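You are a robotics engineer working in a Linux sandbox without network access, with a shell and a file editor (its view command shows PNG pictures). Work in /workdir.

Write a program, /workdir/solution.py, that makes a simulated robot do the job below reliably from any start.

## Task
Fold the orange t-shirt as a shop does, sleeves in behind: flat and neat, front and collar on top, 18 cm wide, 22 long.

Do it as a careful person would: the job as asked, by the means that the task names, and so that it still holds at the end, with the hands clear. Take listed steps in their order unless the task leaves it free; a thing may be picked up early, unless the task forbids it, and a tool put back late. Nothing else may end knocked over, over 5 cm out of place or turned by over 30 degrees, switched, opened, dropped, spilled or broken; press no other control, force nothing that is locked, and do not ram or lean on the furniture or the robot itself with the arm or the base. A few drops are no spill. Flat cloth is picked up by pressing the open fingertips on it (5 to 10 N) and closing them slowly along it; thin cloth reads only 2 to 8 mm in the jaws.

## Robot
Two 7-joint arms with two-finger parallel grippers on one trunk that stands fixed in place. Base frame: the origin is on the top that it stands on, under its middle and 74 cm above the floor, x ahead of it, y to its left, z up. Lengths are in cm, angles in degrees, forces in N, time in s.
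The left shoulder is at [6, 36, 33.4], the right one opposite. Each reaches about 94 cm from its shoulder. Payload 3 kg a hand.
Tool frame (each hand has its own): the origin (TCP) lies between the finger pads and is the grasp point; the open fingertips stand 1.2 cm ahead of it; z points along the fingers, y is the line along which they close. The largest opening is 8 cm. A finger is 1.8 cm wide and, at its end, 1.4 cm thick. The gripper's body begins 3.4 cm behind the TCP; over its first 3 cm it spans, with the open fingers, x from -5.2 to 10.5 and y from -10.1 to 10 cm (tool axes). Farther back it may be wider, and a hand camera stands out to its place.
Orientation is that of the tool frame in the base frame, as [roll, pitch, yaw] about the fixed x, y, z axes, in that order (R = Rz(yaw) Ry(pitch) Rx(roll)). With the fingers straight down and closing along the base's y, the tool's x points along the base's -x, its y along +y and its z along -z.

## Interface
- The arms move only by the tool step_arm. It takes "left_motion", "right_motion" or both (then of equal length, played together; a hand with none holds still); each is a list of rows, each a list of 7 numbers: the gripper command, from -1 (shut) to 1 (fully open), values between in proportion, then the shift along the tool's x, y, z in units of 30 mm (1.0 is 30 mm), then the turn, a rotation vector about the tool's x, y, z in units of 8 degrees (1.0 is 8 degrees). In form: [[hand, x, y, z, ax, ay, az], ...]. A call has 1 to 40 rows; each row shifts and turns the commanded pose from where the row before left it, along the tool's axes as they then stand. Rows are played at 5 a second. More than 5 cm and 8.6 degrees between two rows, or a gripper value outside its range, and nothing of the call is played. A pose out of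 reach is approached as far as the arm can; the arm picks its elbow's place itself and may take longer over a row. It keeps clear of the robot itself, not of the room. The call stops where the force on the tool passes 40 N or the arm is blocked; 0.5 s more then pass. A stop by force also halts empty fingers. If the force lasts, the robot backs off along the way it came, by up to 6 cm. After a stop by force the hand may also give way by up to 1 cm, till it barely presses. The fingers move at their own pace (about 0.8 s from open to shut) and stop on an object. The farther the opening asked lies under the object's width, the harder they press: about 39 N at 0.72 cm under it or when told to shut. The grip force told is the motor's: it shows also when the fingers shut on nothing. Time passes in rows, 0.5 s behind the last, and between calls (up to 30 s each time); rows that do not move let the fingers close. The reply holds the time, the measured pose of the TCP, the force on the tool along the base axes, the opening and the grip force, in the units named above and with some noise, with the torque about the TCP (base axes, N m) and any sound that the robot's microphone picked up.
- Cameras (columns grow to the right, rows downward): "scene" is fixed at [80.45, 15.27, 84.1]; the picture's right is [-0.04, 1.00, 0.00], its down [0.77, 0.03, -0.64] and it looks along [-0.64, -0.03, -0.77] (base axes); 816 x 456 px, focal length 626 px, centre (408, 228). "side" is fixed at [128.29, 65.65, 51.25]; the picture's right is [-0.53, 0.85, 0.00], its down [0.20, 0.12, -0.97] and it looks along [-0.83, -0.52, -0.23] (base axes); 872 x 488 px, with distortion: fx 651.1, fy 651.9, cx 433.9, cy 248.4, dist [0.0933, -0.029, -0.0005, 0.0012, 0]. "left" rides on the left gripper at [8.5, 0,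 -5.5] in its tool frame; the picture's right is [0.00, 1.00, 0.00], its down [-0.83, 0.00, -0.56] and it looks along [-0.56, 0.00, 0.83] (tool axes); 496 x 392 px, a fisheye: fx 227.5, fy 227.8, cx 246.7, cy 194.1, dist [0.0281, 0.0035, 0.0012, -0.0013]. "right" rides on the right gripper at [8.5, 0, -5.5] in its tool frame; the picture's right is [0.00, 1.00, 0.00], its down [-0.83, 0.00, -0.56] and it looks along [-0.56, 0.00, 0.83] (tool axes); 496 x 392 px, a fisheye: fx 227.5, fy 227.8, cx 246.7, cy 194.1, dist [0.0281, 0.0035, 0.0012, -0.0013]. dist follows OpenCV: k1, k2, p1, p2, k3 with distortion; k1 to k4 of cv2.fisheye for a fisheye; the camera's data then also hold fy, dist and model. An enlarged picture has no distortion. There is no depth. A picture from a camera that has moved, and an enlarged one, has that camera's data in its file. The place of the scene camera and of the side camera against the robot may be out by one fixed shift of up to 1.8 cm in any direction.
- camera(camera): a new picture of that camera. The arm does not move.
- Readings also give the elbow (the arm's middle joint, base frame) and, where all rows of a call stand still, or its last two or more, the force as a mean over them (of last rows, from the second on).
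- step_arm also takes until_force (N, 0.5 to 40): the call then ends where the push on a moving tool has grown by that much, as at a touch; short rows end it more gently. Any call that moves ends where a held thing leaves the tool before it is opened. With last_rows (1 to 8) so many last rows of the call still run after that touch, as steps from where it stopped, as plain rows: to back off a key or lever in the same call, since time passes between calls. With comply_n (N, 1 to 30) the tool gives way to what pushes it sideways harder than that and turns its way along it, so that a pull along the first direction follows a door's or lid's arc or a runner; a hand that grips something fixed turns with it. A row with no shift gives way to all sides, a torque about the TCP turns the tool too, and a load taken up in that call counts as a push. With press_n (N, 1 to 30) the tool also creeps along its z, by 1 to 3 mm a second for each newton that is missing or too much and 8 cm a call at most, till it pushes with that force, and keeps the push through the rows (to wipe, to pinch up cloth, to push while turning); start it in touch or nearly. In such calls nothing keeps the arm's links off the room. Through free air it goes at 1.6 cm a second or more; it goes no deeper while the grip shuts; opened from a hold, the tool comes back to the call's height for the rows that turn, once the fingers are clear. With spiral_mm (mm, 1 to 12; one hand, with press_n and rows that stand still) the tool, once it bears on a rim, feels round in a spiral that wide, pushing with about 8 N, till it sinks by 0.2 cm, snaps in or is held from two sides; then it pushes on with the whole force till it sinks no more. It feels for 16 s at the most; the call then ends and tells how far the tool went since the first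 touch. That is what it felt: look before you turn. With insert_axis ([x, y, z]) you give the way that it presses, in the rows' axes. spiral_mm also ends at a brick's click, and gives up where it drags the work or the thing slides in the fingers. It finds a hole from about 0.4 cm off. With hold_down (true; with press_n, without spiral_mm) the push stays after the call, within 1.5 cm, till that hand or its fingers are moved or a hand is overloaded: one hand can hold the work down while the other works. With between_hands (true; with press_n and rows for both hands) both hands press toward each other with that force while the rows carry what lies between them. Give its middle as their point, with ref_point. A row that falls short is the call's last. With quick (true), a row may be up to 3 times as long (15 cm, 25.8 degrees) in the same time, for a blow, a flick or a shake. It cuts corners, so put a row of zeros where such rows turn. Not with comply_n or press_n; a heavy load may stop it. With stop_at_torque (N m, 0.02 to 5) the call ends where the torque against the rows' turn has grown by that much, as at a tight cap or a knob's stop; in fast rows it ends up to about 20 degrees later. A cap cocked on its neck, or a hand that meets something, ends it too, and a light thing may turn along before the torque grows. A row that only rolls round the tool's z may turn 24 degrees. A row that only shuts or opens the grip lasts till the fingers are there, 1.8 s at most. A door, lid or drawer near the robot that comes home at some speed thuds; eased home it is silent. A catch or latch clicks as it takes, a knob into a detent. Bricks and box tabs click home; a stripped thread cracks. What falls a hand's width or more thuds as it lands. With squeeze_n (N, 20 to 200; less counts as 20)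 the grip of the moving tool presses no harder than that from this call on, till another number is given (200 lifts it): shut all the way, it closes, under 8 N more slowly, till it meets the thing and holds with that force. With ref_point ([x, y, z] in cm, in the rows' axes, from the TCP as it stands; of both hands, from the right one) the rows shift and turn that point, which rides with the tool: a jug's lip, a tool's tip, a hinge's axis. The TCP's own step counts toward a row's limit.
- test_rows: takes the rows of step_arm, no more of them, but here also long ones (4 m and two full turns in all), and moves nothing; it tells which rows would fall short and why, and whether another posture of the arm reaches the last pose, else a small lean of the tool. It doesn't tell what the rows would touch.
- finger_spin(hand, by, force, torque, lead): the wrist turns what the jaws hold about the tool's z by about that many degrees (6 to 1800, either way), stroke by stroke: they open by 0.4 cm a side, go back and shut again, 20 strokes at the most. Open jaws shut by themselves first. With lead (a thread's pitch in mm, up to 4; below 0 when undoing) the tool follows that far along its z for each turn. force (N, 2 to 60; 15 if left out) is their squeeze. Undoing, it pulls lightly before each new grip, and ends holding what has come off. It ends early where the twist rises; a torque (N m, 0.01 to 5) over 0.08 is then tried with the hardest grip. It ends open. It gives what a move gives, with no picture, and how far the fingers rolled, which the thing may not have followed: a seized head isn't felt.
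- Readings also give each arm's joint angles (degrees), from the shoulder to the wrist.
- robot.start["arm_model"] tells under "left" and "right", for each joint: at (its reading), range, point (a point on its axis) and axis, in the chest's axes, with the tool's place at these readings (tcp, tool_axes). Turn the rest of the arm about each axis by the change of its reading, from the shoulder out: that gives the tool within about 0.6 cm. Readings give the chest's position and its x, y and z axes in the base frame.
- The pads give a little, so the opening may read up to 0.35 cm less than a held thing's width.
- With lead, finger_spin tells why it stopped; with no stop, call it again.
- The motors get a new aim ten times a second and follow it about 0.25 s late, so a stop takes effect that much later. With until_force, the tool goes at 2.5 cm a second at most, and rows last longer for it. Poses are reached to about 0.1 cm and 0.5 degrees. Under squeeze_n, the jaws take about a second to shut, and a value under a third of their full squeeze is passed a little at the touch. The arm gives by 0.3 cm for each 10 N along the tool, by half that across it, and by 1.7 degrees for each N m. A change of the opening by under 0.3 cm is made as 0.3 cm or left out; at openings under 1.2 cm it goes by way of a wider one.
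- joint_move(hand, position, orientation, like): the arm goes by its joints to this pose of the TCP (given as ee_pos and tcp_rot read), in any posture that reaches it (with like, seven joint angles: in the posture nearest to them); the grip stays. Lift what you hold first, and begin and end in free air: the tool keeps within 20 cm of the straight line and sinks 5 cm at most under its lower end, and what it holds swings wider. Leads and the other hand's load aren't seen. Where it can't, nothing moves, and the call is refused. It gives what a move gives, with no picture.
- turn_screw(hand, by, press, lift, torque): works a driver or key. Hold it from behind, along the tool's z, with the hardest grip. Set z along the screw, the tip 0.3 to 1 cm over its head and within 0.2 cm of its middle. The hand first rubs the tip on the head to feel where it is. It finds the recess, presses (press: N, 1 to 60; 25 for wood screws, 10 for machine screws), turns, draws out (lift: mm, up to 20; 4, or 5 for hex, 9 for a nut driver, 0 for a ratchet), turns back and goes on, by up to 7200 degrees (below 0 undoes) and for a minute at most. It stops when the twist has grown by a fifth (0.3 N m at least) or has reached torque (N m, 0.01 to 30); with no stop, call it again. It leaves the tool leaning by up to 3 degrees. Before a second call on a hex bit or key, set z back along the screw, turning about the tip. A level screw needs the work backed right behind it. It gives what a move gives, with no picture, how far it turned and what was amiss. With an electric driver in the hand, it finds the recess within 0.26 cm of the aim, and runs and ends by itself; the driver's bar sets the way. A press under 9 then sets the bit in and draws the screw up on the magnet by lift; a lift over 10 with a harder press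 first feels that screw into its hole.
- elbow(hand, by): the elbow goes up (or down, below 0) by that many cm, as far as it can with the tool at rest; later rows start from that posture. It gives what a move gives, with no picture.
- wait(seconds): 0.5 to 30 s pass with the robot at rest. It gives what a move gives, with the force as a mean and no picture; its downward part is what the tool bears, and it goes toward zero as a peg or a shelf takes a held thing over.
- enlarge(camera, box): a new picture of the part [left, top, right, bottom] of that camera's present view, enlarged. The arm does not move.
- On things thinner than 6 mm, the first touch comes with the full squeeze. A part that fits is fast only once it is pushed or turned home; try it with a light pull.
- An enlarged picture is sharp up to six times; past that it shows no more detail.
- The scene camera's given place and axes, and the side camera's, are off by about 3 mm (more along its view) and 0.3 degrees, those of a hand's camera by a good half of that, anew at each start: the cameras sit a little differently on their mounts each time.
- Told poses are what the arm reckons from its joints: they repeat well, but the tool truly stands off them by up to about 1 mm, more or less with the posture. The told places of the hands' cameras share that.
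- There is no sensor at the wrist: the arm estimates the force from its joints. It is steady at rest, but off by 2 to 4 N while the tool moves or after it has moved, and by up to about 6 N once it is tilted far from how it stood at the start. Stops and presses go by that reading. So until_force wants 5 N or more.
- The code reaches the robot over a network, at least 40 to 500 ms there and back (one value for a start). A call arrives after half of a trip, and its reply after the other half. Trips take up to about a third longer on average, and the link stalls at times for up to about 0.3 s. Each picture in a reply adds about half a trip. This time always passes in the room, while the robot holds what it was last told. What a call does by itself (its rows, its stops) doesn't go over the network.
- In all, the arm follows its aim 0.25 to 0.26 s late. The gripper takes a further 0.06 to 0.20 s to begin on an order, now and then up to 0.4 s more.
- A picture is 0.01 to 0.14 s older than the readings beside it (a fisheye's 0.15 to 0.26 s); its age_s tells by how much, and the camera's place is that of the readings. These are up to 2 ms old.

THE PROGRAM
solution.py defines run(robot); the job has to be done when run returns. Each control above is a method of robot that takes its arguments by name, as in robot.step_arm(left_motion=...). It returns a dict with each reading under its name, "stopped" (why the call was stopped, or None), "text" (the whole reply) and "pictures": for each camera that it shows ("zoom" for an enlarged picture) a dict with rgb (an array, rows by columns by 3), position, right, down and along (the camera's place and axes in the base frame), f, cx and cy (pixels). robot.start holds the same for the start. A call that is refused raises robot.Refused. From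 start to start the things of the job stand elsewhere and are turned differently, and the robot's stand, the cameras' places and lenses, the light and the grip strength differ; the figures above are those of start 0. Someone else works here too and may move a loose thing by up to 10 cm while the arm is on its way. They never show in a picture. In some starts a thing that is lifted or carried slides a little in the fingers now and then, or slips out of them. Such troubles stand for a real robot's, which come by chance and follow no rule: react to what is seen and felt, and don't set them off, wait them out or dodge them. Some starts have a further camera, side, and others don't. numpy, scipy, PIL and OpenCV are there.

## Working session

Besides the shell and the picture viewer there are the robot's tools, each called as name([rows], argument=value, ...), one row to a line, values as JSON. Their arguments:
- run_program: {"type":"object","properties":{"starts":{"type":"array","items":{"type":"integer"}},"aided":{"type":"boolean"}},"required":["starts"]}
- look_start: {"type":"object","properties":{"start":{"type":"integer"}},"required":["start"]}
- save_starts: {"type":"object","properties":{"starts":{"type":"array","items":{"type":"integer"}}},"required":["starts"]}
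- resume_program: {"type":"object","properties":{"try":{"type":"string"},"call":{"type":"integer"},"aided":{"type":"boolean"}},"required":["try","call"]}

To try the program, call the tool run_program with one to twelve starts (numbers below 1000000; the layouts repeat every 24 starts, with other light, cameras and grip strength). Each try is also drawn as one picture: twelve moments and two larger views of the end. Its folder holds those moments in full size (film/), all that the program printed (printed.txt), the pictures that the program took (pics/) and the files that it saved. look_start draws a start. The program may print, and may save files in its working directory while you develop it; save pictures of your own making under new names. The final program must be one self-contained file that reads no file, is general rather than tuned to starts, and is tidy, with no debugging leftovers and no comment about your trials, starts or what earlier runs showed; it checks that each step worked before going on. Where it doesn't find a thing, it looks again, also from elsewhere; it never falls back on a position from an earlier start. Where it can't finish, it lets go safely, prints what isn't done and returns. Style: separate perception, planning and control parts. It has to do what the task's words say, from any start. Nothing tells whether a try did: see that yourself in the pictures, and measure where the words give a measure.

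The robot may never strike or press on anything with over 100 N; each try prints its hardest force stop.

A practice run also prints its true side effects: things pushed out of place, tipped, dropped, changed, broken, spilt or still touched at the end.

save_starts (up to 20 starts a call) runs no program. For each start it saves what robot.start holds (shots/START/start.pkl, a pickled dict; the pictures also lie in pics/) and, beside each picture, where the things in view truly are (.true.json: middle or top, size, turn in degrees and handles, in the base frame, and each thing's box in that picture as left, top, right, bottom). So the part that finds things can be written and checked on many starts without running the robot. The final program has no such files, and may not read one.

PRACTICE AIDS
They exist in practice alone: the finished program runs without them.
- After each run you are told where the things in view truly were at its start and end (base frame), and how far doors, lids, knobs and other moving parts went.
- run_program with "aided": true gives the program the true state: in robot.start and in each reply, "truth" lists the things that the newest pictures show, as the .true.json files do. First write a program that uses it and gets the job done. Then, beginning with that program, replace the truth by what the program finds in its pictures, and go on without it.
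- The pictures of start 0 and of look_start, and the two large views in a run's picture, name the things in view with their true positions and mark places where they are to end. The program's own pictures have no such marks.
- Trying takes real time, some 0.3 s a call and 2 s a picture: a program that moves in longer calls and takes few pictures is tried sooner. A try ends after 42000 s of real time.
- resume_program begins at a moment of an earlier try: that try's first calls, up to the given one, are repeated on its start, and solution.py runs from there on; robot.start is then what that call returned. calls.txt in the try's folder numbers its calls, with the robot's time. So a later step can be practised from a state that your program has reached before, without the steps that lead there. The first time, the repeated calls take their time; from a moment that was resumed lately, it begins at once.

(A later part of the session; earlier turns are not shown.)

```bash
cd /workdir; cat src/i_control.py src/j_job.py
```

```text
# ----------------------------------------------------------------------------------------------------------------------
# Control
# ----------------------------------------------------------------------------------------------------------------------

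# A hand's state is the place of its fingertips, its heading, and its lean along x and y.
LOOK = {s: np.array([33.0, 15 * SIGN[s], 35.0, -90 * SIGN[s], 0.0, 0.0]) for s in SIDES}
RISE = np.r_[UP, 0, 0, 0]
SHUT, EMPTY = 0.0, 0.1  # the opening asked for a pinch, and the opening read when it has missed
FINGER_WIDTH, FINGER_THICKNESS = 1.8, 1.4
ARM_GIVE = 0.02  # cm for each N
ON_TABLE, OFF_TABLE = 0.08, 0.45  # lowest heights of a finger's edge when it pinches and when it lets go
RANK_COST = 25.0  # of each better route that is passed over
MOST_CHOICES = 16
RELAXED = 0.97  # width of hanging cloth, as a part of its width when taut


@dataclass
class Reach:
    """Which hands take which pinches, and how they get there."""
    sides: tuple
    pinches: list
    route: list
    motion: Motion


class Hands:
    """Moves both hands and checks from the readings that they did as told."""

    def __init__(self, robot):
        self.robot = robot
        chest = np.array(robot.start["chest position"])
        self.arms = {s: Arm(s, robot.start["arm_model"][s], chest) for s in SIDES}
        self.planner = MotionPlanner(self.arms)
        self.opening = {s: WIDE_OPEN for s in SIDES}
        self.states = {s: LOOK[s] / 2 for s in SIDES}
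        self.holding = ()
        self._read(robot.start)

    def _read(self, reply):
        self.reply = reply
        self.joints = {s: np.radians(reply[s + "_joint angles"]) for s in SIDES}
        for s in SIDES:
            rot = Rot.from_euler("xyz", reply[s + "_tcp_rot"], degrees=True).as_matrix()
            self.states[s] = np.r_[reply[s + "_ee_pos"] + TIP_AHEAD * rot[:, 2], angles_of(rot, self.states[s][3])]

    def _step(self, paths, **options):
        """One call that takes the hands through the given states, a row for each. Returns why it stopped, if it did."""
        motions = {}
        for s, path in paths.items():
            pos, rot = tool_pose(np.vstack([self.states[s], path]))
            moves = np.stack([np.diff(pos, axis=0) / 3, np.degrees(turn_between(rot[:-1], rot[1:])) / 8], 1)
            grip = np.full(len(path), self.opening[s] / 4 - 1)
            motions[s + "_motion"] = np.column_stack([grip, (moves @ rot[:-1]).reshape(-1, 6)]).tolist()
        try:
            reply = self.robot.step_arm(**motions, **options)
        except self.robot.Refused as refusal:
            raise Trouble(f"a move was refused: {refusal}") from refusal
        aims = {**self.states, **{s: np.array(path[-1]) for s, path in paths.items()}}
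        self.states = {s: (self.states[s] + aims[s]) / 2 for s in SIDES}
        self._read(reply)
        if reply["stopped"]:
            return reply["stopped"]
        if any(norm(self.states[s][:3] - aims[s][:3]) > 1.5 for s in SIDES):
            return "an arm fell short of its goal"
        self.states = aims
        return None

    def _play(self, states, pace=4.5):
        """Pass through the states at `pace` cm a row."""
        corners = np.array([np.vstack([self.states[s], states[s]]) for s in states])
        pos, _ = tool_pose(corners)
        turns = norm(np.diff(corners[..., 3:], axis=1))
        spans = np.maximum(norm(np.diff(pos, axis=1)) / pace, turns / 7.2).max(0)
        rows = np.concatenate([np.linspace(corners[:, i], corners[:, i + 1], int(np.ceil(n + 1e-6)) + 1)[1:]
                               for i, n in enumerate(spans)])
        for part in np.array_split(rows, -(-len(rows) // 40)):
            stopped = self._step(dict(zip(states, np.swapaxes(part, 0, 1))))
            if stopped:
                raise Trouble(stopped)

    def _plan(self, keys, rounds=12):
        """Plan for the hands that have keys; a hand without any gets out of the way."""
        count = len(next(iter(keys.values())))
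        aside = {s: [Key(np.array([40, 33 * SIGN[s], 40]), LOOK[s][3], slack=(10, 0, 0))] * count for s in SIDES}
        return self.planner.plan(self.joints, self.states, {**aside, **keys}, rounds)

    def tips(self):
        return np.array([self.states[s][:3] for s in self.holding])

    def _views(self, sides):
        return [View(self.robot.camera(camera=s)["pictures"][s]) for s in sides]

    def close_up(self, views, points):
        """An enlarged picture of these points of the table, by the hand whose view shows them better."""
        def worth(side):
            view, raised = views[SIDES.index(side)], np.column_stack([points, np.zeros(len(points))])
            return 40 * (view.project(raised)[1] & ~view.behind_gripper(raised)).mean() - norm(raised - view.pos).mean()

        side = max(SIDES, key=worth)
        whole = views[SIDES.index(side)]
        try:
            return View(self.robot.enlarge(camera=side, box=whole.box(points, 5.0))["pictures"]["zoom"], whole)
        except self.robot.Refused:
            return whole

    def look(self, shift=(0, 0)):
        """Take the empty hands above the table and return what their cameras see."""
        if any(norm(self.states[s] - LOOK[s]) > 2 for s in SIDES):
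            self.opening = {s: WIDE_OPEN for s in SIDES}
            halfway = {s: (self.states[s] + LOOK[s]) / 2 for s in SIDES}
            motion = self._plan({s: [Key(h[:3] + [3, 0, 3], h[3], h[4:], (8, 40, 25)),
                                     Key(LOOK[s][:3], LOOK[s][3], slack=(0, 0, 0))] for s, h in halfway.items()})
            raised = {s: [np.r_[at(state, max(state[2], 18)), state[3:]]] for s, state in self.states.items()}
            with contextlib.suppress(Trouble):
                self._play(motion.states if motion.breach < 1.5 else raised)
            self._settle_postures()
        if any(shift):
            self._play({s: [LOOK[s] + np.r_[shift, 0, 0, 0, 0]] for s in SIDES})
        return self._views(SIDES)

    def _settle_postures(self):
        """Take an arm to its looking pose by its joints, if it is not there with its elbow on top."""
        for s in SIDES + SIDES[:1]:
            if abs(self.joints[s][2]) > np.radians(10) or norm(self.states[s][:3] - LOOK[s][:3]) > 2:
                pos, rot = tool_pose(LOOK[s])
                q = np.radians([[40, -25, 0, 135, 0, 65, -50]])
                for _ in range(30):
                    q = self.arms[s].follow(q * (np.arange(7) != 2), pos[None], rot[None])
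                euler = Rot.from_matrix(rot).as_euler("xyz", degrees=True)
                with contextlib.suppress(self.robot.Refused):
                    self._read(self.robot.joint_move(hand=s, position=pos.tolist(), orientation=euler.tolist(),
                                                     like=np.degrees(q[0]).tolist()))
                    self.states[s][3] = LOOK[s][3] + wrap(self.states[s][3] - LOOK[s][3])

    @staticmethod
    def _carry_keys(headings, tips, vias):
        """Keys for hands that hold cloth at `tips`; two hands turn with the line between them."""
        lines = np.unwrap([bearing(t[0] - t[-1]) for t in [tips] + [v.tips for v in vias]], period=360)
        return {s: [Key(v.tips[i], headings[s] + line - lines[0], np.broadcast_to(v.lean, (2, 2))[i], (0, v.twist, 20))
                    for v, line in zip(vias, lines[1:])] for i, s in enumerate(headings)}

    def _approach(self, side, pinch, state):
        """Keys that take a hand halfway, above its pinch, and down next to the cloth."""
        tip, heading, now = state[:3], state[3], self.states[side]
        return [Key((tip + now[:3]) / 2 + 4 * UP, (heading + now[3]) / 2, slack=(8, 60, 30), guess=state[4:] / 2),
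                Key(tip, heading, pinch.lean, (0, 5, 20), level=True, back=8, guess=state[4:]),
                Key(tip, tied=True, back=1.3)]

    def _stances(self, side, spot):
        """The pinches of a spot with the states in which one hand can take them, their costs and the arm's spheres."""
        pinches, states = [], []
        for pinch, flip, lean in itertools.product(spot, (0, 180), range(-52, 53, 13)):
            middle = bearing(pinch.point - self.arms[side].base) - 45 * SIGN[side]
            heading = middle + wrap(bearing(pinch.closing) + 90 + flip - middle)
            pinches.append(pinch)
            states.append(np.r_[pinch.point, CLOTH_LEVEL, heading, lean * toward(heading)])
        pinches, states = np.array(pinches), np.array(states)
        breaches, balls = self.planner.sweep(side, self.joints[side], np.linspace(self.states[side], states, 12)[1:])
        costs = [p.cost + 4 * (norm(state[4:] - p.lean) / 20) ** 2 for p, state in zip(pinches, states)]
        free = breaches[-1].max(1) < 1
        return pinches[free], states[free], (costs + 25 * (breaches[-1] ** 2).sum(1))[free], balls[-1, free]

    def _choices(self, sides, spots):
        """The cheapest ways for these hands to stand on their spots together, no two of them with like headings."""
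        pinches, states, costs, balls = zip(*map(self._stances, sides, spots))
        total = sum(np.ix_(*costs))
        if len(sides) == 2 and total.size:
            breaches = self.planner.mutual(balls[0][:, None], balls[1][None])
            total = np.where(breaches.max(-1) < 1.3, total + 25 * (breaches ** 2).sum(-1), np.inf)
        for _ in range(MOST_CHOICES):
            if not np.isfinite(total).any():
                return
            picks = np.unravel_index(np.argmin(total), total.shape)
            taken = [p[i] for p, i in zip(pinches, picks)]
            approaches = [self._approach(s, p, st[i]) for s, p, st, i in zip(sides, taken, states, picks)]
            yield total[picks], sides, taken, approaches
            total[np.ix_(*(np.abs(st[:, 3] - st[i, 3]) < 12 for st, i in zip(states, picks)))] = np.inf

    def reach(self, spots, routes):
        """The best safe way to pinch the spots, one hand for each, and carry them along a route; or None.

        `routes` gives the routes, best first, for the pinches in the order left hand, right hand.
        """
        if len(spots) == 1:
            shares = [((s,), spots) for s in SIDES]
        else:
            shares = [(SIDES, (a, b)) for a, b in (spots, spots[::-1])
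                      if norm(a[0].point - b[0].point) > 7 and unit(a[0].point - b[0].point)[1] > -0.6]
        choices = sorted((choice for share in shares for choice in self._choices(*share)), key=lambda choice: choice[0])
        found = []
        for estimate, sides, pinches, keys in choices:
            for rank, route in enumerate(routes(pinches)):
                if len(found) > 3 or any(cost < estimate + RANK_COST * rank for cost, _ in found):
                    break
                headings = {s: k[1].heading for s, k in zip(sides, keys)}
                onward = self._carry_keys(headings, [p.point for p in pinches], route)
                for s, k in zip(sides, keys):
                    for key in onward[s][:3]:
                        if norm(key.tip - k[1].tip) < 9:
                            key.guess = k[1].guess
                motion = self._plan({s: k + onward[s] for s, k in zip(sides, keys)})
                if motion.safe:
                    cost = motion.cost + RANK_COST * rank + sum(p.cost for p in pinches)
                    found.append((cost, Reach(sides, pinches, route, motion)))
        return min(found, key=lambda way: way[0])[1] if found else None

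    def hover(self, reach):
        """Take the open fingers above their spots and return what their cameras see there."""
        self.opening.update({s: p.opening for s, p in zip(reach.sides, reach.pinches)})
        self._play({s: states[:2] for s, states in reach.motion.states.items()})
        return self._views(reach.sides)

    def press(self, reach):
        """Lower the fingertips step by step till they bear on the cloth or the table."""
        self.holding = reach.sides
        states = np.array([reach.motion.states[s][2] for s in self.holding])
        lean = np.radians(norm(states[:, 4:]))
        to_lowest_edge = unit(states[:, 4:]) * (FINGER_WIDTH / 2 * np.cos(lean) * np.minimum(lean / 0.2, 1))[:, None]
        states[:, :2] = [p.point for p in reach.pinches] - to_lowest_edge
        floor = FINGER_WIDTH / 2 * np.sin(lean) + ON_TABLE
        states[:, 2] = floor + [p.thickness for p in reach.pinches]
        idle = self._pushes()
        self._touch({s: [reach.motion.states[s][2] + p.thickness * RISE, *(state + np.outer([0.45, 0.2, 0], RISE))]
                     for s, p, state in zip(self.holding, reach.pinches, states)})
        for _ in range(6):
            pushes = self._pushes() - idle
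            change = np.select([pushes < 4.0, pushes < 6.5, pushes > 15], [-0.45, -0.12, (pushes - 10) * ARM_GIVE])
            heights = np.maximum(states[:, 2] + change, floor)
            if np.abs(heights - states[:, 2]).max() < 0.05:
                return
            states[:, 2] = heights
            self._touch({s: [state] for s, state in zip(self.holding, states)})

    def _touch(self, states):
        """Go down through the states; a stop by force just short of the last one is the touch that was sought."""
        try:
            self._play(states, pace=2.4)
        except Trouble:
            if any(norm(self.states[s][:3] - path[-1][:3]) > 0.8 for s, path in states.items()):
                raise

    def pat(self, reach):
        """Press the open fingertips on the cloth and lift them off again."""
        with contextlib.suppress(Trouble):
            self.hover(reach)
            self.press(reach)
        if self.holding:
            self.release(reach.pinches[0].opening, rise=3.0)

    def close(self):
        """Close the fingers along the cloth and lift it a little; close higher where it pushes back too hard."""
        self.opening.update({s: SHUT for s in self.holding})
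        for rise in (0.0, 0.25, 0.25):
            if not self._step({s: self.states[s] + np.outer([rise, rise, 0.9], RISE) for s in self.holding}):
                return self._check_hold()
        raise Trouble("the fingers do not close")

    def _pushes(self):
        return np.array([self.reply[s + "_wrist_force"][2] for s in self.holding])

    def _check_hold(self):
        empty = any(self.reply[s + "_grip_width"] < EMPTY for s in self.holding)
        if empty or "left the tool" in str(self.reply["stopped"]):
            raise Lost("there is no cloth between the fingers")

    def way(self, routes):
        """The first route along which the hands can safely take what they hold, with its motion."""
        tried = []
        for route in routes:
            motion = self._plan(self._carry_keys({s: self.states[s][3] for s in self.holding}, self.tips(), route))
            tried.append((route, motion))
            if motion.safe:
                break
        route, motion = min(tried, key=lambda way: way[1].breach)
        if motion.breach > 1.4:
            raise Trouble("there is no safe way on")
        return route, motion

    def carry(self, motion, part=slice(None), pace=4.5):
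        """Play a part of a motion, and check that the cloth is still held."""
        self._play({s: states[part] for s, states in motion.states.items()}, pace)
        self._check_hold()

    def raise_elbows(self):
        """Bring an elbow that has swung out back on top."""
        for s in SIDES:
            if abs(np.sin(self.joints[s][1]) * np.sin(self.joints[s][2])) > 0.2:
                with contextlib.suppress(self.robot.Refused):
                    self._read(self.robot.elbow(hand=s, by=10))

    def stretch(self, limit, pace):
        """Draw the hands apart. Returns the width at which the cloth is just taut, or the limit if that comes first."""
        left, right = self.tips()
        room = max((limit - norm(left - right)) / 2, 0.1)
        steps = np.linspace(0, room, min(int(room / pace) + 2, 41))[1:, None]
        apart = steps * np.r_[unit(left - right), 0, 0, 0]
        taut = self._step({s: self.states[s] + SIGN[s] * apart for s in SIDES}, until_force=5)
        self._check_hold()
        return RELAXED * float(norm(np.subtract(*self.tips()))) if taut else limit

    def release(self, opening, away=(0.0, 0.0), rise=0.0):
        """Let go and draw the fingers out of the cloth."""
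        sides, self.holding = self.holding, ()
        self.opening.update({s: opening for s in sides})
        self._step({s: [self._off_table(self.states[s], opening)] for s in sides})
        keys = {s: [Key(state[:3] + at(away, rise), tied=True),
                    Key(state[:3] + at(away, rise + 3), state[3], state[4:], (1.5, 10, 15), back=4)]
                for s, state in self.states.items() if s in sides}
        motion = self._plan(keys, rounds=5)
        if motion.breach > 1.4:
            motion = self._plan({s: [Key(self.states[s][:3], tied=True, back=6)] for s in sides}, rounds=3)
        with contextlib.suppress(Trouble):
            self._play(motion.states, pace=3.5)

    @staticmethod
    def _off_table(state, opening):
        """The state, raised if the lower finger would scrape the table at that opening."""
        dip = np.abs(orientation(state[3:])[2, :2]) @ [FINGER_WIDTH / 2, opening / 2 + FINGER_THICKNESS]
        return state + max(dip + OFF_TABLE - state[2], 0) * RISE

    def put_down(self, edge):
        """After a failed step: lower whatever is held onto the middle of the table, and let go."""
        if self.holding and self.tips()[:, 2].max() > 20:
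            self.holding = tuple(s for s in self.holding if self.reply[s + "_grip_width"] >= EMPTY)
            if self.holding:
                tips, middle = self.tips(), np.array([min(edge - 17, 30), 0, 6])
                width, lowered = min(norm(tips[0] - tips[-1]), 25), [tips - tips.mean(0) + middle]
                lowered += [pair(middle, twist, width)[:len(tips)] for twist in (0, 45, -45)]
                lowered.sort(key=lambda low: low[:, 0].max() > edge - 9)
                with contextlib.suppress(Trouble):
                    self.carry(self.way([[Via(low + 25 * UP), Via(low)] for low in lowered])[1])
        if self.holding:
            self.release(4.0)


# ----------------------------------------------------------------------------------------------------------------------
# The job
# ----------------------------------------------------------------------------------------------------------------------

MOST_STEPS, MOST_SECONDS = 60, 36000  # after these the job is given up
LAST_FRESH_STEP, LAST_FRESH_SECOND = 36, 20000  # after these only a hopeless fold is undone again
MOST_IN_VAIN = 5
STRIP_LEVEL, PACKET_LEVEL = 1.0, 1.2  # heights of the outline of folded cloth
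LAY_PACE, FOLD_PACE = 2.2, 2.4
FOLD_OPEN, FOLD_AWAY, FOLD_UP = 3.5, 2.0, 2.0  # how the fingers let go of a crease

# Limits for a flat shirt and for a neat packet. Each step that has been taken eases them a little.
TRUE_STAR, FLAT_MISFIT, FLAT_GAPS, LEEWAY_A_STEP = 0.5, 1.25, np.array([5.2, 2.5, 2.1]), 0.03
FLAW_A_STEP, HOPELESS = 0.006, 1.6


class Job:
    """Spreads the shirt out face up, folds its sides and its hem half in behind, and looks after each step."""

    def __init__(self, robot):
        self.hands = Hands(robot)
        self.views, self.scene, self.edge = None, None, FARTHEST
        self.last, self.doubted = LastLay(), np.zeros(2)
        self.steps = self.earlier_steps = self.misses = 0
        self.began = time.monotonic()

    def look(self, level=CLOTH_LEVEL):
        """Map the shirt from above; where it does not show, look again, and from either side."""
        for shift in ((0, 0), (0, 0), (4, 14), (4, -14)):
            with contextlib.suppress(Trouble):
                self.views = self.hands.look(shift)
                self.scene = Scene(self.views, level, self.edge)
                self.edge = self.scene.edge
                return
        raise GiveUp("the shirt is not to be seen on the table")

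    def step(self, spots, routes, carry):
        """Pinch the spots, carry them and let go. Returns whether that worked, or None if there is no safe way."""
        def onto_table(pinches):
            return [route for route in routes(pinches) if route[-1].tips[:, 0].max() < self.edge - 0.5]

        reach = self.hands.reach(spots, onto_table) if all(spots) else None
        if not reach:
            return None
        self.steps += 1
        if self.steps > MOST_STEPS or time.monotonic() - self.began > MOST_SECONDS:
            raise GiveUp("the shirt would not lie flat, or not fold neatly, in the steps that there was time for")
        try:
            self._check_unmoved(self.hands.hover(reach), reach.pinches)
            self.hands.press(reach)
            self.hands.close()
            carry(reach)
        except Trouble as trouble:
            print(f"step {self.steps} failed: {trouble}")
            self.misses += isinstance(trouble, Lost)
            self.hands.put_down(self.edge)
            return False
        self.misses = 0
        return True

    def _check_unmoved(self, views, pinches):
        """Compare close views with the scene, unless a second look from above has already settled that doubt."""
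        settled = norm(self.scene.centre - self.doubted) <= 0.5
        if not settled and not all(map(self.scene.agrees, views, (p.point for p in pinches))):
            self.doubted = self.scene.centre
            raise Trouble("the shirt seems to have been moved")

    def _sweep(self, reach):
        """Carry the cloth along its planned route and let go."""
        self.last = LastLay()
        self.hands.carry(reach.motion, slice(3, None), pace=FOLD_PACE)
        self.hands.release(FOLD_OPEN, FOLD_AWAY * last_way(reach.route), FOLD_UP)
        self.last = LastLay(last_way(reach.route), reach.route[-1].tips[:, :2])

    def _hang_and_lay(self, corners, reach):
        """Lift the shirt, draw it taut between the hands, and lay it down."""
        by_hem = self.last.by_hem + 1 if corners.of_hem else 0
        self.last = LastLay()
        self.hands.carry(reach.motion, slice(3, 6))
        width = self.hands.stretch(corners.widest(reach.pinches), 0.25 if by_hem else 0.4)
        self.hands.raise_elbows()
        route, motion = self.hands.way(lays(corners, reach.pinches, self.hands.tips(), width, self.edge))
        self.hands.carry(motion, pace=LAY_PACE)
        way = last_way(route)
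        self.hands.release(3.5, 2.5 * way)
        self.last = LastLay(way, route[-1].tips[:, :2], by_hem)
        if way[0] > 0.7 and self.scene.area > OPEN:
            # Laid away from the robot the shirt is pleated, so the star no longer tells which face is up.
            self.last.face_up = corners.faces_robot(reach.pinches)

    def hang_by(self, corners):
        return self.step(corners.spots, partial(hangs, corners, edge=self.edge), partial(self._hang_and_lay, corners))

    def draw_out(self, tip):
        return self.step([heap_spot(self.scene, tip, self.misses)], partial(trails, edge=self.edge), self._sweep)

    def hang_once(self, afresh=False):
        """Hang the shirt by two corners and lay it down again; with no two in reach, draw it out by one.

        To begin afresh it is drawn out by its far end, which also gets it out of lying on its side.
        """
        self.scene.read_stitches([self.hands.close_up(self.views, part) for part in self.scene.quarters()])
        far_end = self.scene.outline[np.argmax(self.scene.outline @ self.last.up)] - 4 * self.last.up
        tries = itertools.chain(map(self.draw_out, [far_end] if afresh else []),
                                map(self.hang_by, corner_choices(self.scene, self.last, self.misses)),
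                                map(self.draw_out, self.scene.outline[self.scene.tips()]))
        if all(worked is None for worked in tries):
            raise GiveUp("no corner of the shirt is within reach")
        self.look()

    def flat_shirt(self):
        """The shirt's pose, if it lies flat on its back. The more steps have been taken, the less flat will do."""
        if not self.scene.star or self.scene.star.trueness < TRUE_STAR:
            return None
        shirt, leeway = find_shirt(self.scene), 1 + LEEWAY_A_STEP * (self.steps - self.earlier_steps)
        flat = shirt.misfit(self.scene) < leeway * FLAT_MISFIT and (shirt.gaps(self.scene) < leeway * FLAT_GAPS).all()
        return shirt if flat else None

    def spread_out(self):
        """Hang and lay the shirt till it lies flat. Lays by the hem that leave it otherwise count as in vain."""
        self.earlier_steps, in_vain = self.steps, 0
        self.hang_once()
        while not self.flat_shirt():
            if self.last.by_hem:
                front_shows = self.scene.star and lookup(self.scene.depth, self.scene.star.middle) > 6
                in_vain += 1 if front_shows else MOST_IN_VAIN / 2
            afresh = in_vain >= MOST_IN_VAIN
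            self.hang_once(afresh)
            in_vain = 0 if afresh else in_vain

    def _fold(self, spots, routes, up, level, new_level):
        """Make one fold and look at it. Returns the shirt's new bounds, or None if the fold failed."""
        worked = self.step(spots, routes, self._sweep)
        if worked is None:
            raise Trouble("a crease of the shirt is out of reach")
        self.look(new_level if worked else level)
        if not worked:
            return None
        folded = find_bounds(self.scene, up)
        self.last = LastLay(-folded.up, by_hem=2)
        return folded

    def fold_sides(self):
        """Fold both sides and their sleeves in behind. Returns the bounds of the strip."""
        for shirt in iter(self.flat_shirt, None):
            strip = self._fold(*sides_under(self.scene, shirt, self.misses), [0, shirt.up[1]], CLOTH_LEVEL, STRIP_LEVEL)
            if strip:
                return strip
        raise Trouble("the shirt no longer lies flat")

    def fold_in_half(self, strip):
        """Fold the hem half in behind. Returns the bounds of the packet."""
        while strip.length > 35 and self.worth_keeping(strip.flaw_as_strip()):
            packet = self._fold(*hem_under(self.scene, strip, self.misses), strip.up, STRIP_LEVEL, PACKET_LEVEL)
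            if packet:
                return packet
            strip = find_bounds(self.scene, strip.up)
        raise Trouble(f"with its sides folded the shirt is {strip}, and not tidy")

    def pat_flat(self, packet):
        """Press the packet down, place by place, while it may yet do. Returns its new bounds."""
        for place in PATS:
            if packet.flaw_as_packet() > HOPELESS:
                break
            reach = self.hands.reach(*pat_at(packet, *place))
            if reach:
                self.hands.pat(reach)
                self.look(PACKET_LEVEL)
                packet = find_bounds(self.scene, packet.up)
        return packet

    def will_do(self, flaw):
        return flaw < 1 + FLAW_A_STEP * self.steps

    def worth_keeping(self, flaw):
        """Whether a fold is better left as it is than done again, with the steps and the time that remain."""
        late = self.steps > LAST_FRESH_STEP or time.monotonic() - self.began > LAST_FRESH_SECOND
        return self.will_do(flaw) or late and flaw < HOPELESS

    def finish(self):
        """Fold the shirt, and do it again while the result is not neat and there are steps to spare."""
        self.look()
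        while True:
            try:
                self.spread_out()
                packet = self.pat_flat(self.fold_in_half(self.fold_sides()))
            except Trouble as trouble:
                print(f"Starting over: {trouble}.")
                continue
            if self.will_do(packet.flaw_as_packet()):
                return packet
            if self.worth_keeping(packet.flaw_as_packet()):
                raise GiveUp(f"it is {packet}, and not neat")
            print(f"Starting over: the shirt is {packet}, and not neat.")


def run(robot):
    try:
        print(f"The shirt is folded, front on top, {Job(robot).finish()}.")
    except GiveUp as reason:
        print(f"The shirt is not folded as asked: {reason}.")
```

View /workdir/tmp/t.jpg

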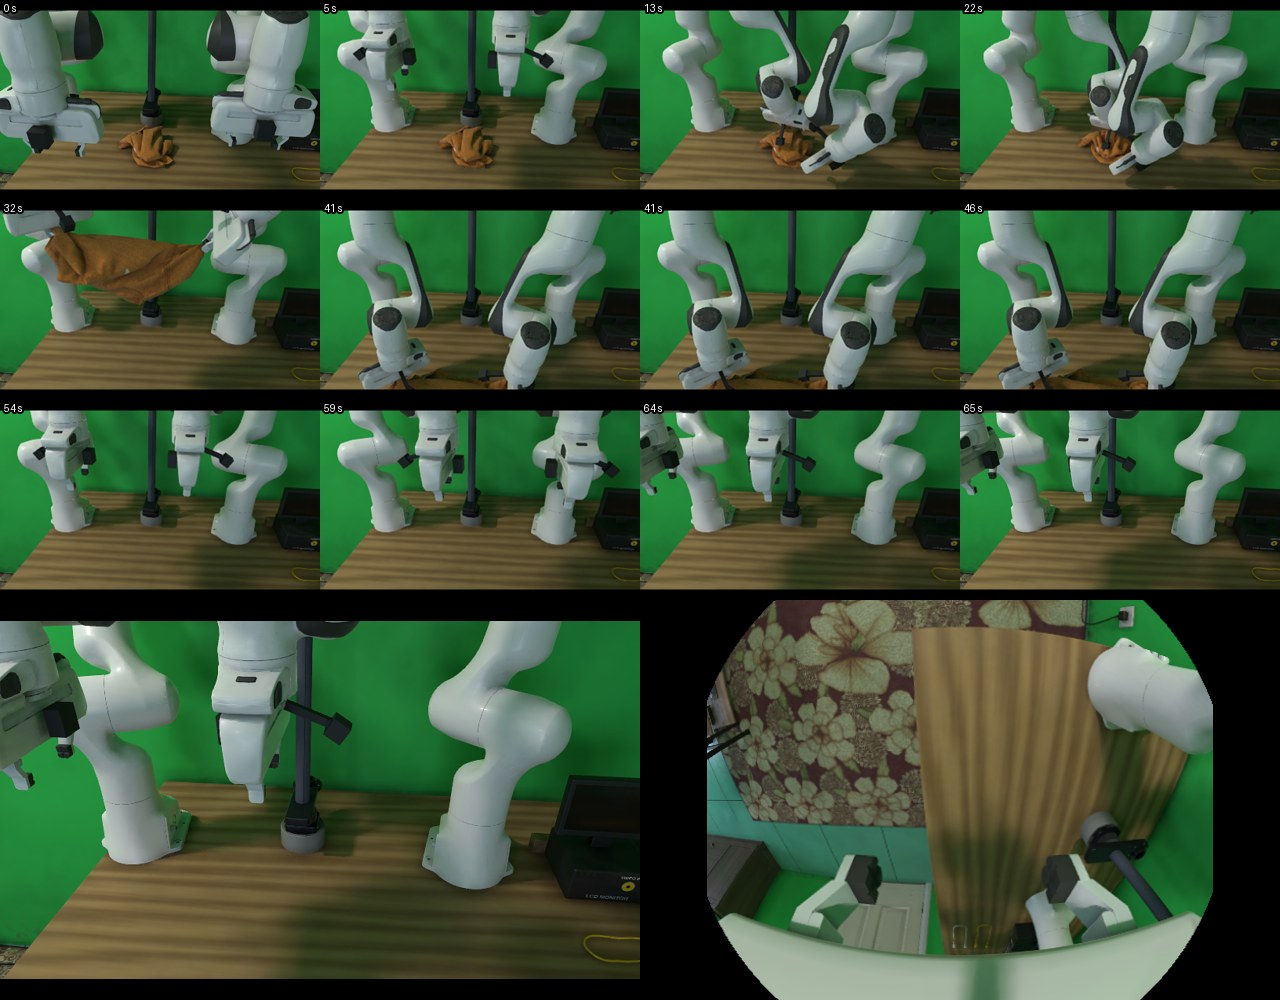

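View /workdir/tmp/s.jpg

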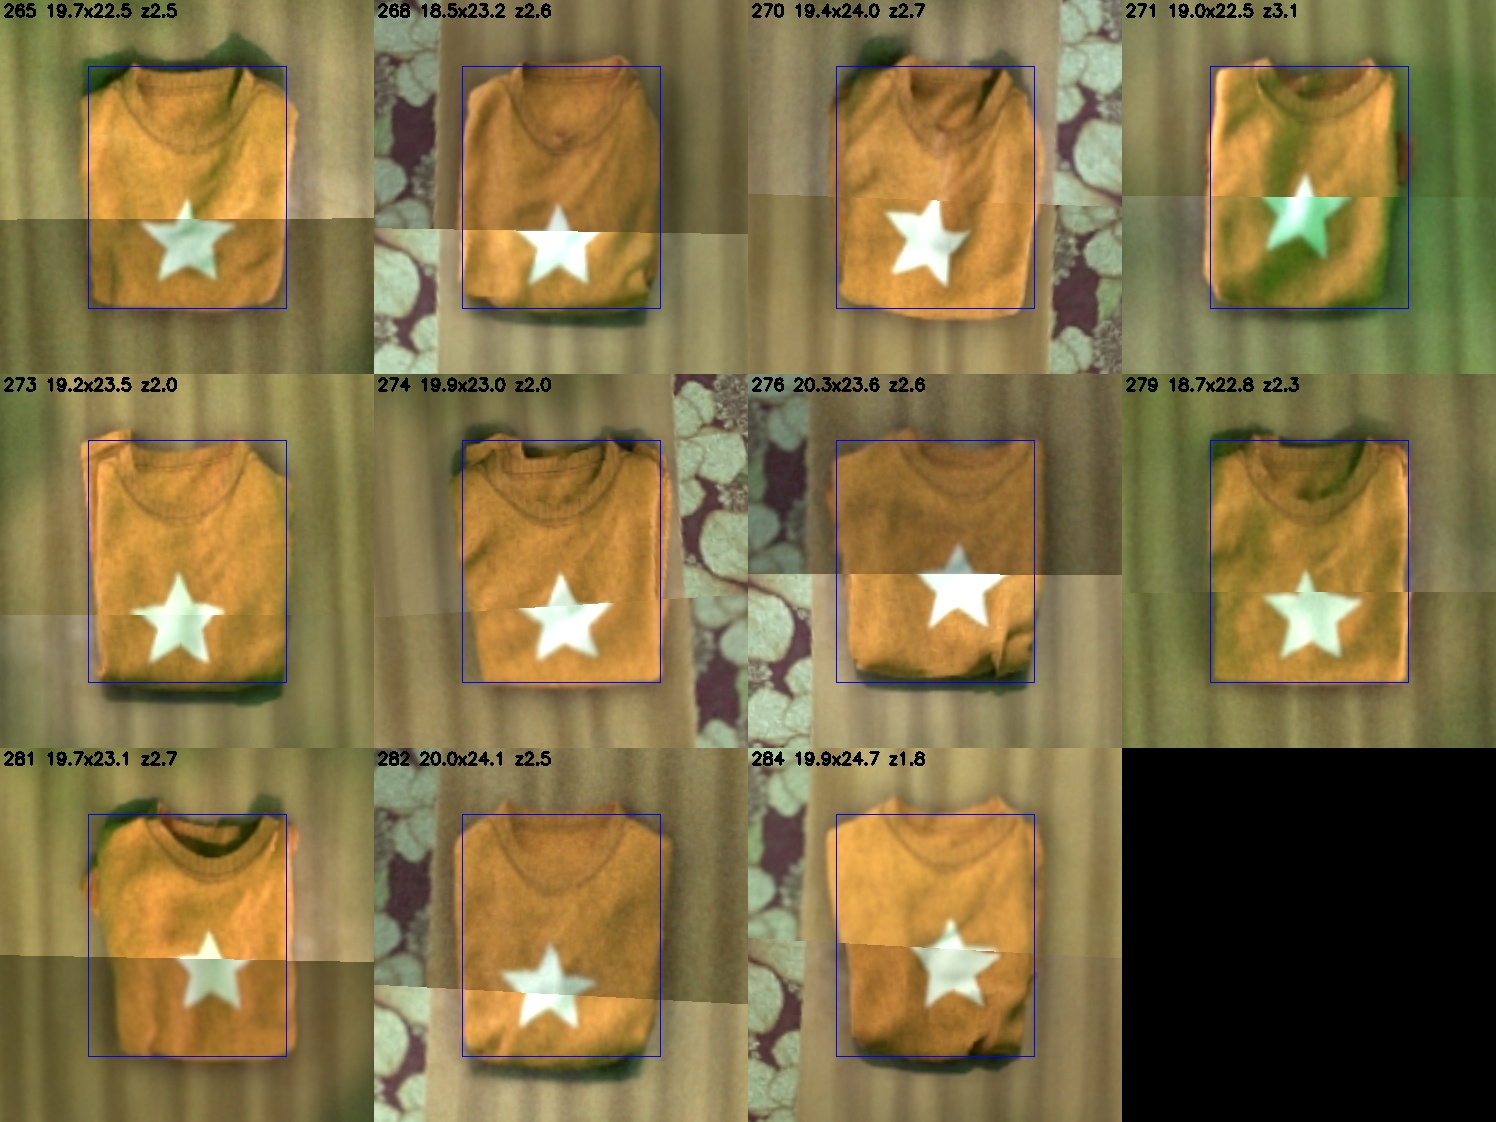

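```bash
cd /workdir; diff <(cat bak/030/*.py 2>/dev/null || cat bak/solution030.py) <(cat src/*.py) | head -150; ls bak/030
```

```text
288c288
<     """The shirt on the table, mapped from pictures taken from above."""
---
>     """The shirt on the table, mapped from pictures taken from above. Folded cloth has its outline at a higher level."""
295a296,297
>         if level > CLOTH_LEVEL:
>             self.mask = self._footprint()
309c311
<     def footprint(self):
---
>     def _footprint(self):
376a379
> STRIP_WIDTH = WIDTH - 1.0  # with only the sides folded in; these creases open a little during the cross fold
445c448
<         return max(abs(self.width - WIDTH) / 2.4, (1 - self.filled) / 0.175, self.off_centre / 2.2)
---
>         return max(abs(self.width - STRIP_WIDTH) / 2.6, (1 - self.filled) / 0.175, self.off_centre / 2.2)
455,456c458
<     mask = scene.footprint()
<     outline, ways = trace(mask), toward(bearing(up) + np.arange(-30, 30.1, 0.5))
---
>     outline, ways = scene.outline, toward(bearing(up) + np.arange(-30, 30.1, 0.5))
461c463
<     return Bounds(middle, axes[1], *size, thickness(scene, mask), mask.sum() * CELL ** 2 / size.prod(), off_centre)
---
>     return Bounds(middle, axes[1], *size, thickness(scene), scene.area / size.prod(), off_centre)
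464c466
< def thickness(scene, mask):
---
> def thickness(scene):
466,467c468,469
<     heights, matches = height_map(scene.views, mask)
<     depths = depth_map(mask)[mask]
---
>     heights, matches = height_map(scene.views, scene.mask)
>     depths = scene.depth[scene.mask]
857c859
< RIDGE, PANEL = WIDTH / 2 - 0.7, WIDTH - 1.2
---
> RIDGE, PANEL = STRIP_WIDTH / 2 - 0.7, STRIP_WIDTH - 1.0
861,862c863,864
< COLLAR_HALF = LENGTH - 1.2
< MIDDLE_INSET, MIDDLE_STRETCH, MIDDLE_LIFT = 2.8, -1.0, 19.5
---
> COLLAR_HALF = LENGTH - 0.7
> MIDDLE_INSET, MIDDLE_STRETCH = 2.2, 0.3
1024,1025c1026,1028
<     stages = ((-3, 24, 0), (0, 36, 0), (-0.5, 31.5, 0), (-9.5, 23.5, 0), (-PANEL - 3.7, PANEL, 0),
<               (0.5 - PANEL, PANEL, 0), (-9.3, 7.3, 0), (-6, 3, 5), (0, 2.2, 15))
---
>     sleeve_down, hem_down = (0, RIDGE + 23.2, 0), (7.3 - PANEL, RIDGE + 15.2, 0)
>     stages = ((-3, 24, 0), (0, 36, 0), sleeve_down, hem_down, (-PANEL - 3.7, PANEL, 0), (0.5 - PANEL, PANEL, 0),
>               (7.3 - PANEL, 7.0, 0), (-5.6, 3, 5), (0, 2.2, 15))
1030,1031c1033,1037
<     """Spots and routes that hang the strip by its middle and lay its collar half down on its hem half."""
<     up, lift = strip.up, MIDDLE_LIFT
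---
>     """Spots and routes that hang the strip by its middle and lay its collar half down on its hem half.
> 
>     The hem must swing clear of the table, and then be drawn out taut, or its end stays turned under.
>     """
>     up = strip.up
1034c1040
<     spots = [[replace(pinch, cost=pinch.cost + 15 * less) for less in (0, 0.7, 1.4)
---
>     spots = [[replace(pinch, cost=pinch.cost + 15 * less) for less in (0, 0.5, 1.0)
1037c1043
<     stages = (-lift / 2, lift / 2 + 2, 0), (1.5 - lift, lift, 0), (-lift / 2, lift / 2, 0), (-5, 5, 10), (-1, 3.2, 20)
---
>     stages = (-8, 12, 0), (-18, 22.3, 0), (-9, 17, 0), (-1, 8.5, 5), (3, 4.5, 10), (5.5, 3.2, 20)
1392,1393c1398,1399
< MOST_STEPS, MOST_SECONDS = 48, 36000  # after these the job is given up
< LAST_FRESH_STEP, LAST_FRESH_SECOND = 27, 17000  # after these a folded shirt is not undone again
---
> MOST_STEPS, MOST_SECONDS = 60, 36000  # after these the job is given up
> LAST_FRESH_STEP, LAST_FRESH_SECOND = 36, 20000  # after these only a hopeless fold is undone again
1401c1407
< FLAW_A_STEP, HOPELESS = 0.006, 1.4
---
> FLAW_A_STEP, HOPELESS = 0.006, 1.6
1518c1524
<     def _fold(self, spots, routes, up, level):
---
>     def _fold(self, spots, routes, up, level, new_level):
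1523c1529
<         self.look(level if worked else CLOTH_LEVEL)
---
>         self.look(new_level if worked else level)
1533c1539
<             strip = self._fold(*sides_under(self.scene, shirt, self.misses), [0, shirt.up[1]], STRIP_LEVEL)
---
>             strip = self._fold(*sides_under(self.scene, shirt, self.misses), [0, shirt.up[1]], CLOTH_LEVEL, STRIP_LEVEL)
1540,1541c1546,1547
<         while strip.length > 35 and (self.will_do(strip.flaw_as_strip()) or not self.may_start_over()):
<             packet = self._fold(*hem_under(self.scene, strip, self.misses), strip.up, PACKET_LEVEL)
---
>         while strip.length > 35 and self.worth_keeping(strip.flaw_as_strip()):
>             packet = self._fold(*hem_under(self.scene, strip, self.misses), strip.up, STRIP_LEVEL, PACKET_LEVEL)
1550c1556
<             if packet.flaw_as_packet() > HOPELESS and self.may_start_over():
---
>             if packet.flaw_as_packet() > HOPELESS:
1562,1563c1568,1571
<     def may_start_over(self):
<         return self.steps <= LAST_FRESH_STEP and time.monotonic() - self.began < LAST_FRESH_SECOND
---
>     def worth_keeping(self, flaw):
>         """Whether a fold is better left as it is than done again, with the steps and the time that remain."""
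>         late = self.steps > LAST_FRESH_STEP or time.monotonic() - self.began > LAST_FRESH_SECOND
>         return self.will_do(flaw) or late and flaw < HOPELESS
1577c1585
<             if not self.may_start_over():
---
>             if self.worth_keeping(packet.flaw_as_packet()):
a_base.py
b_view.py
c_scene.py
d_shirt.py
e_arm.py
f_motion.py
g_strokes.py
h_steps.py
i_control.py
j_job.py
solution.py.txt
```

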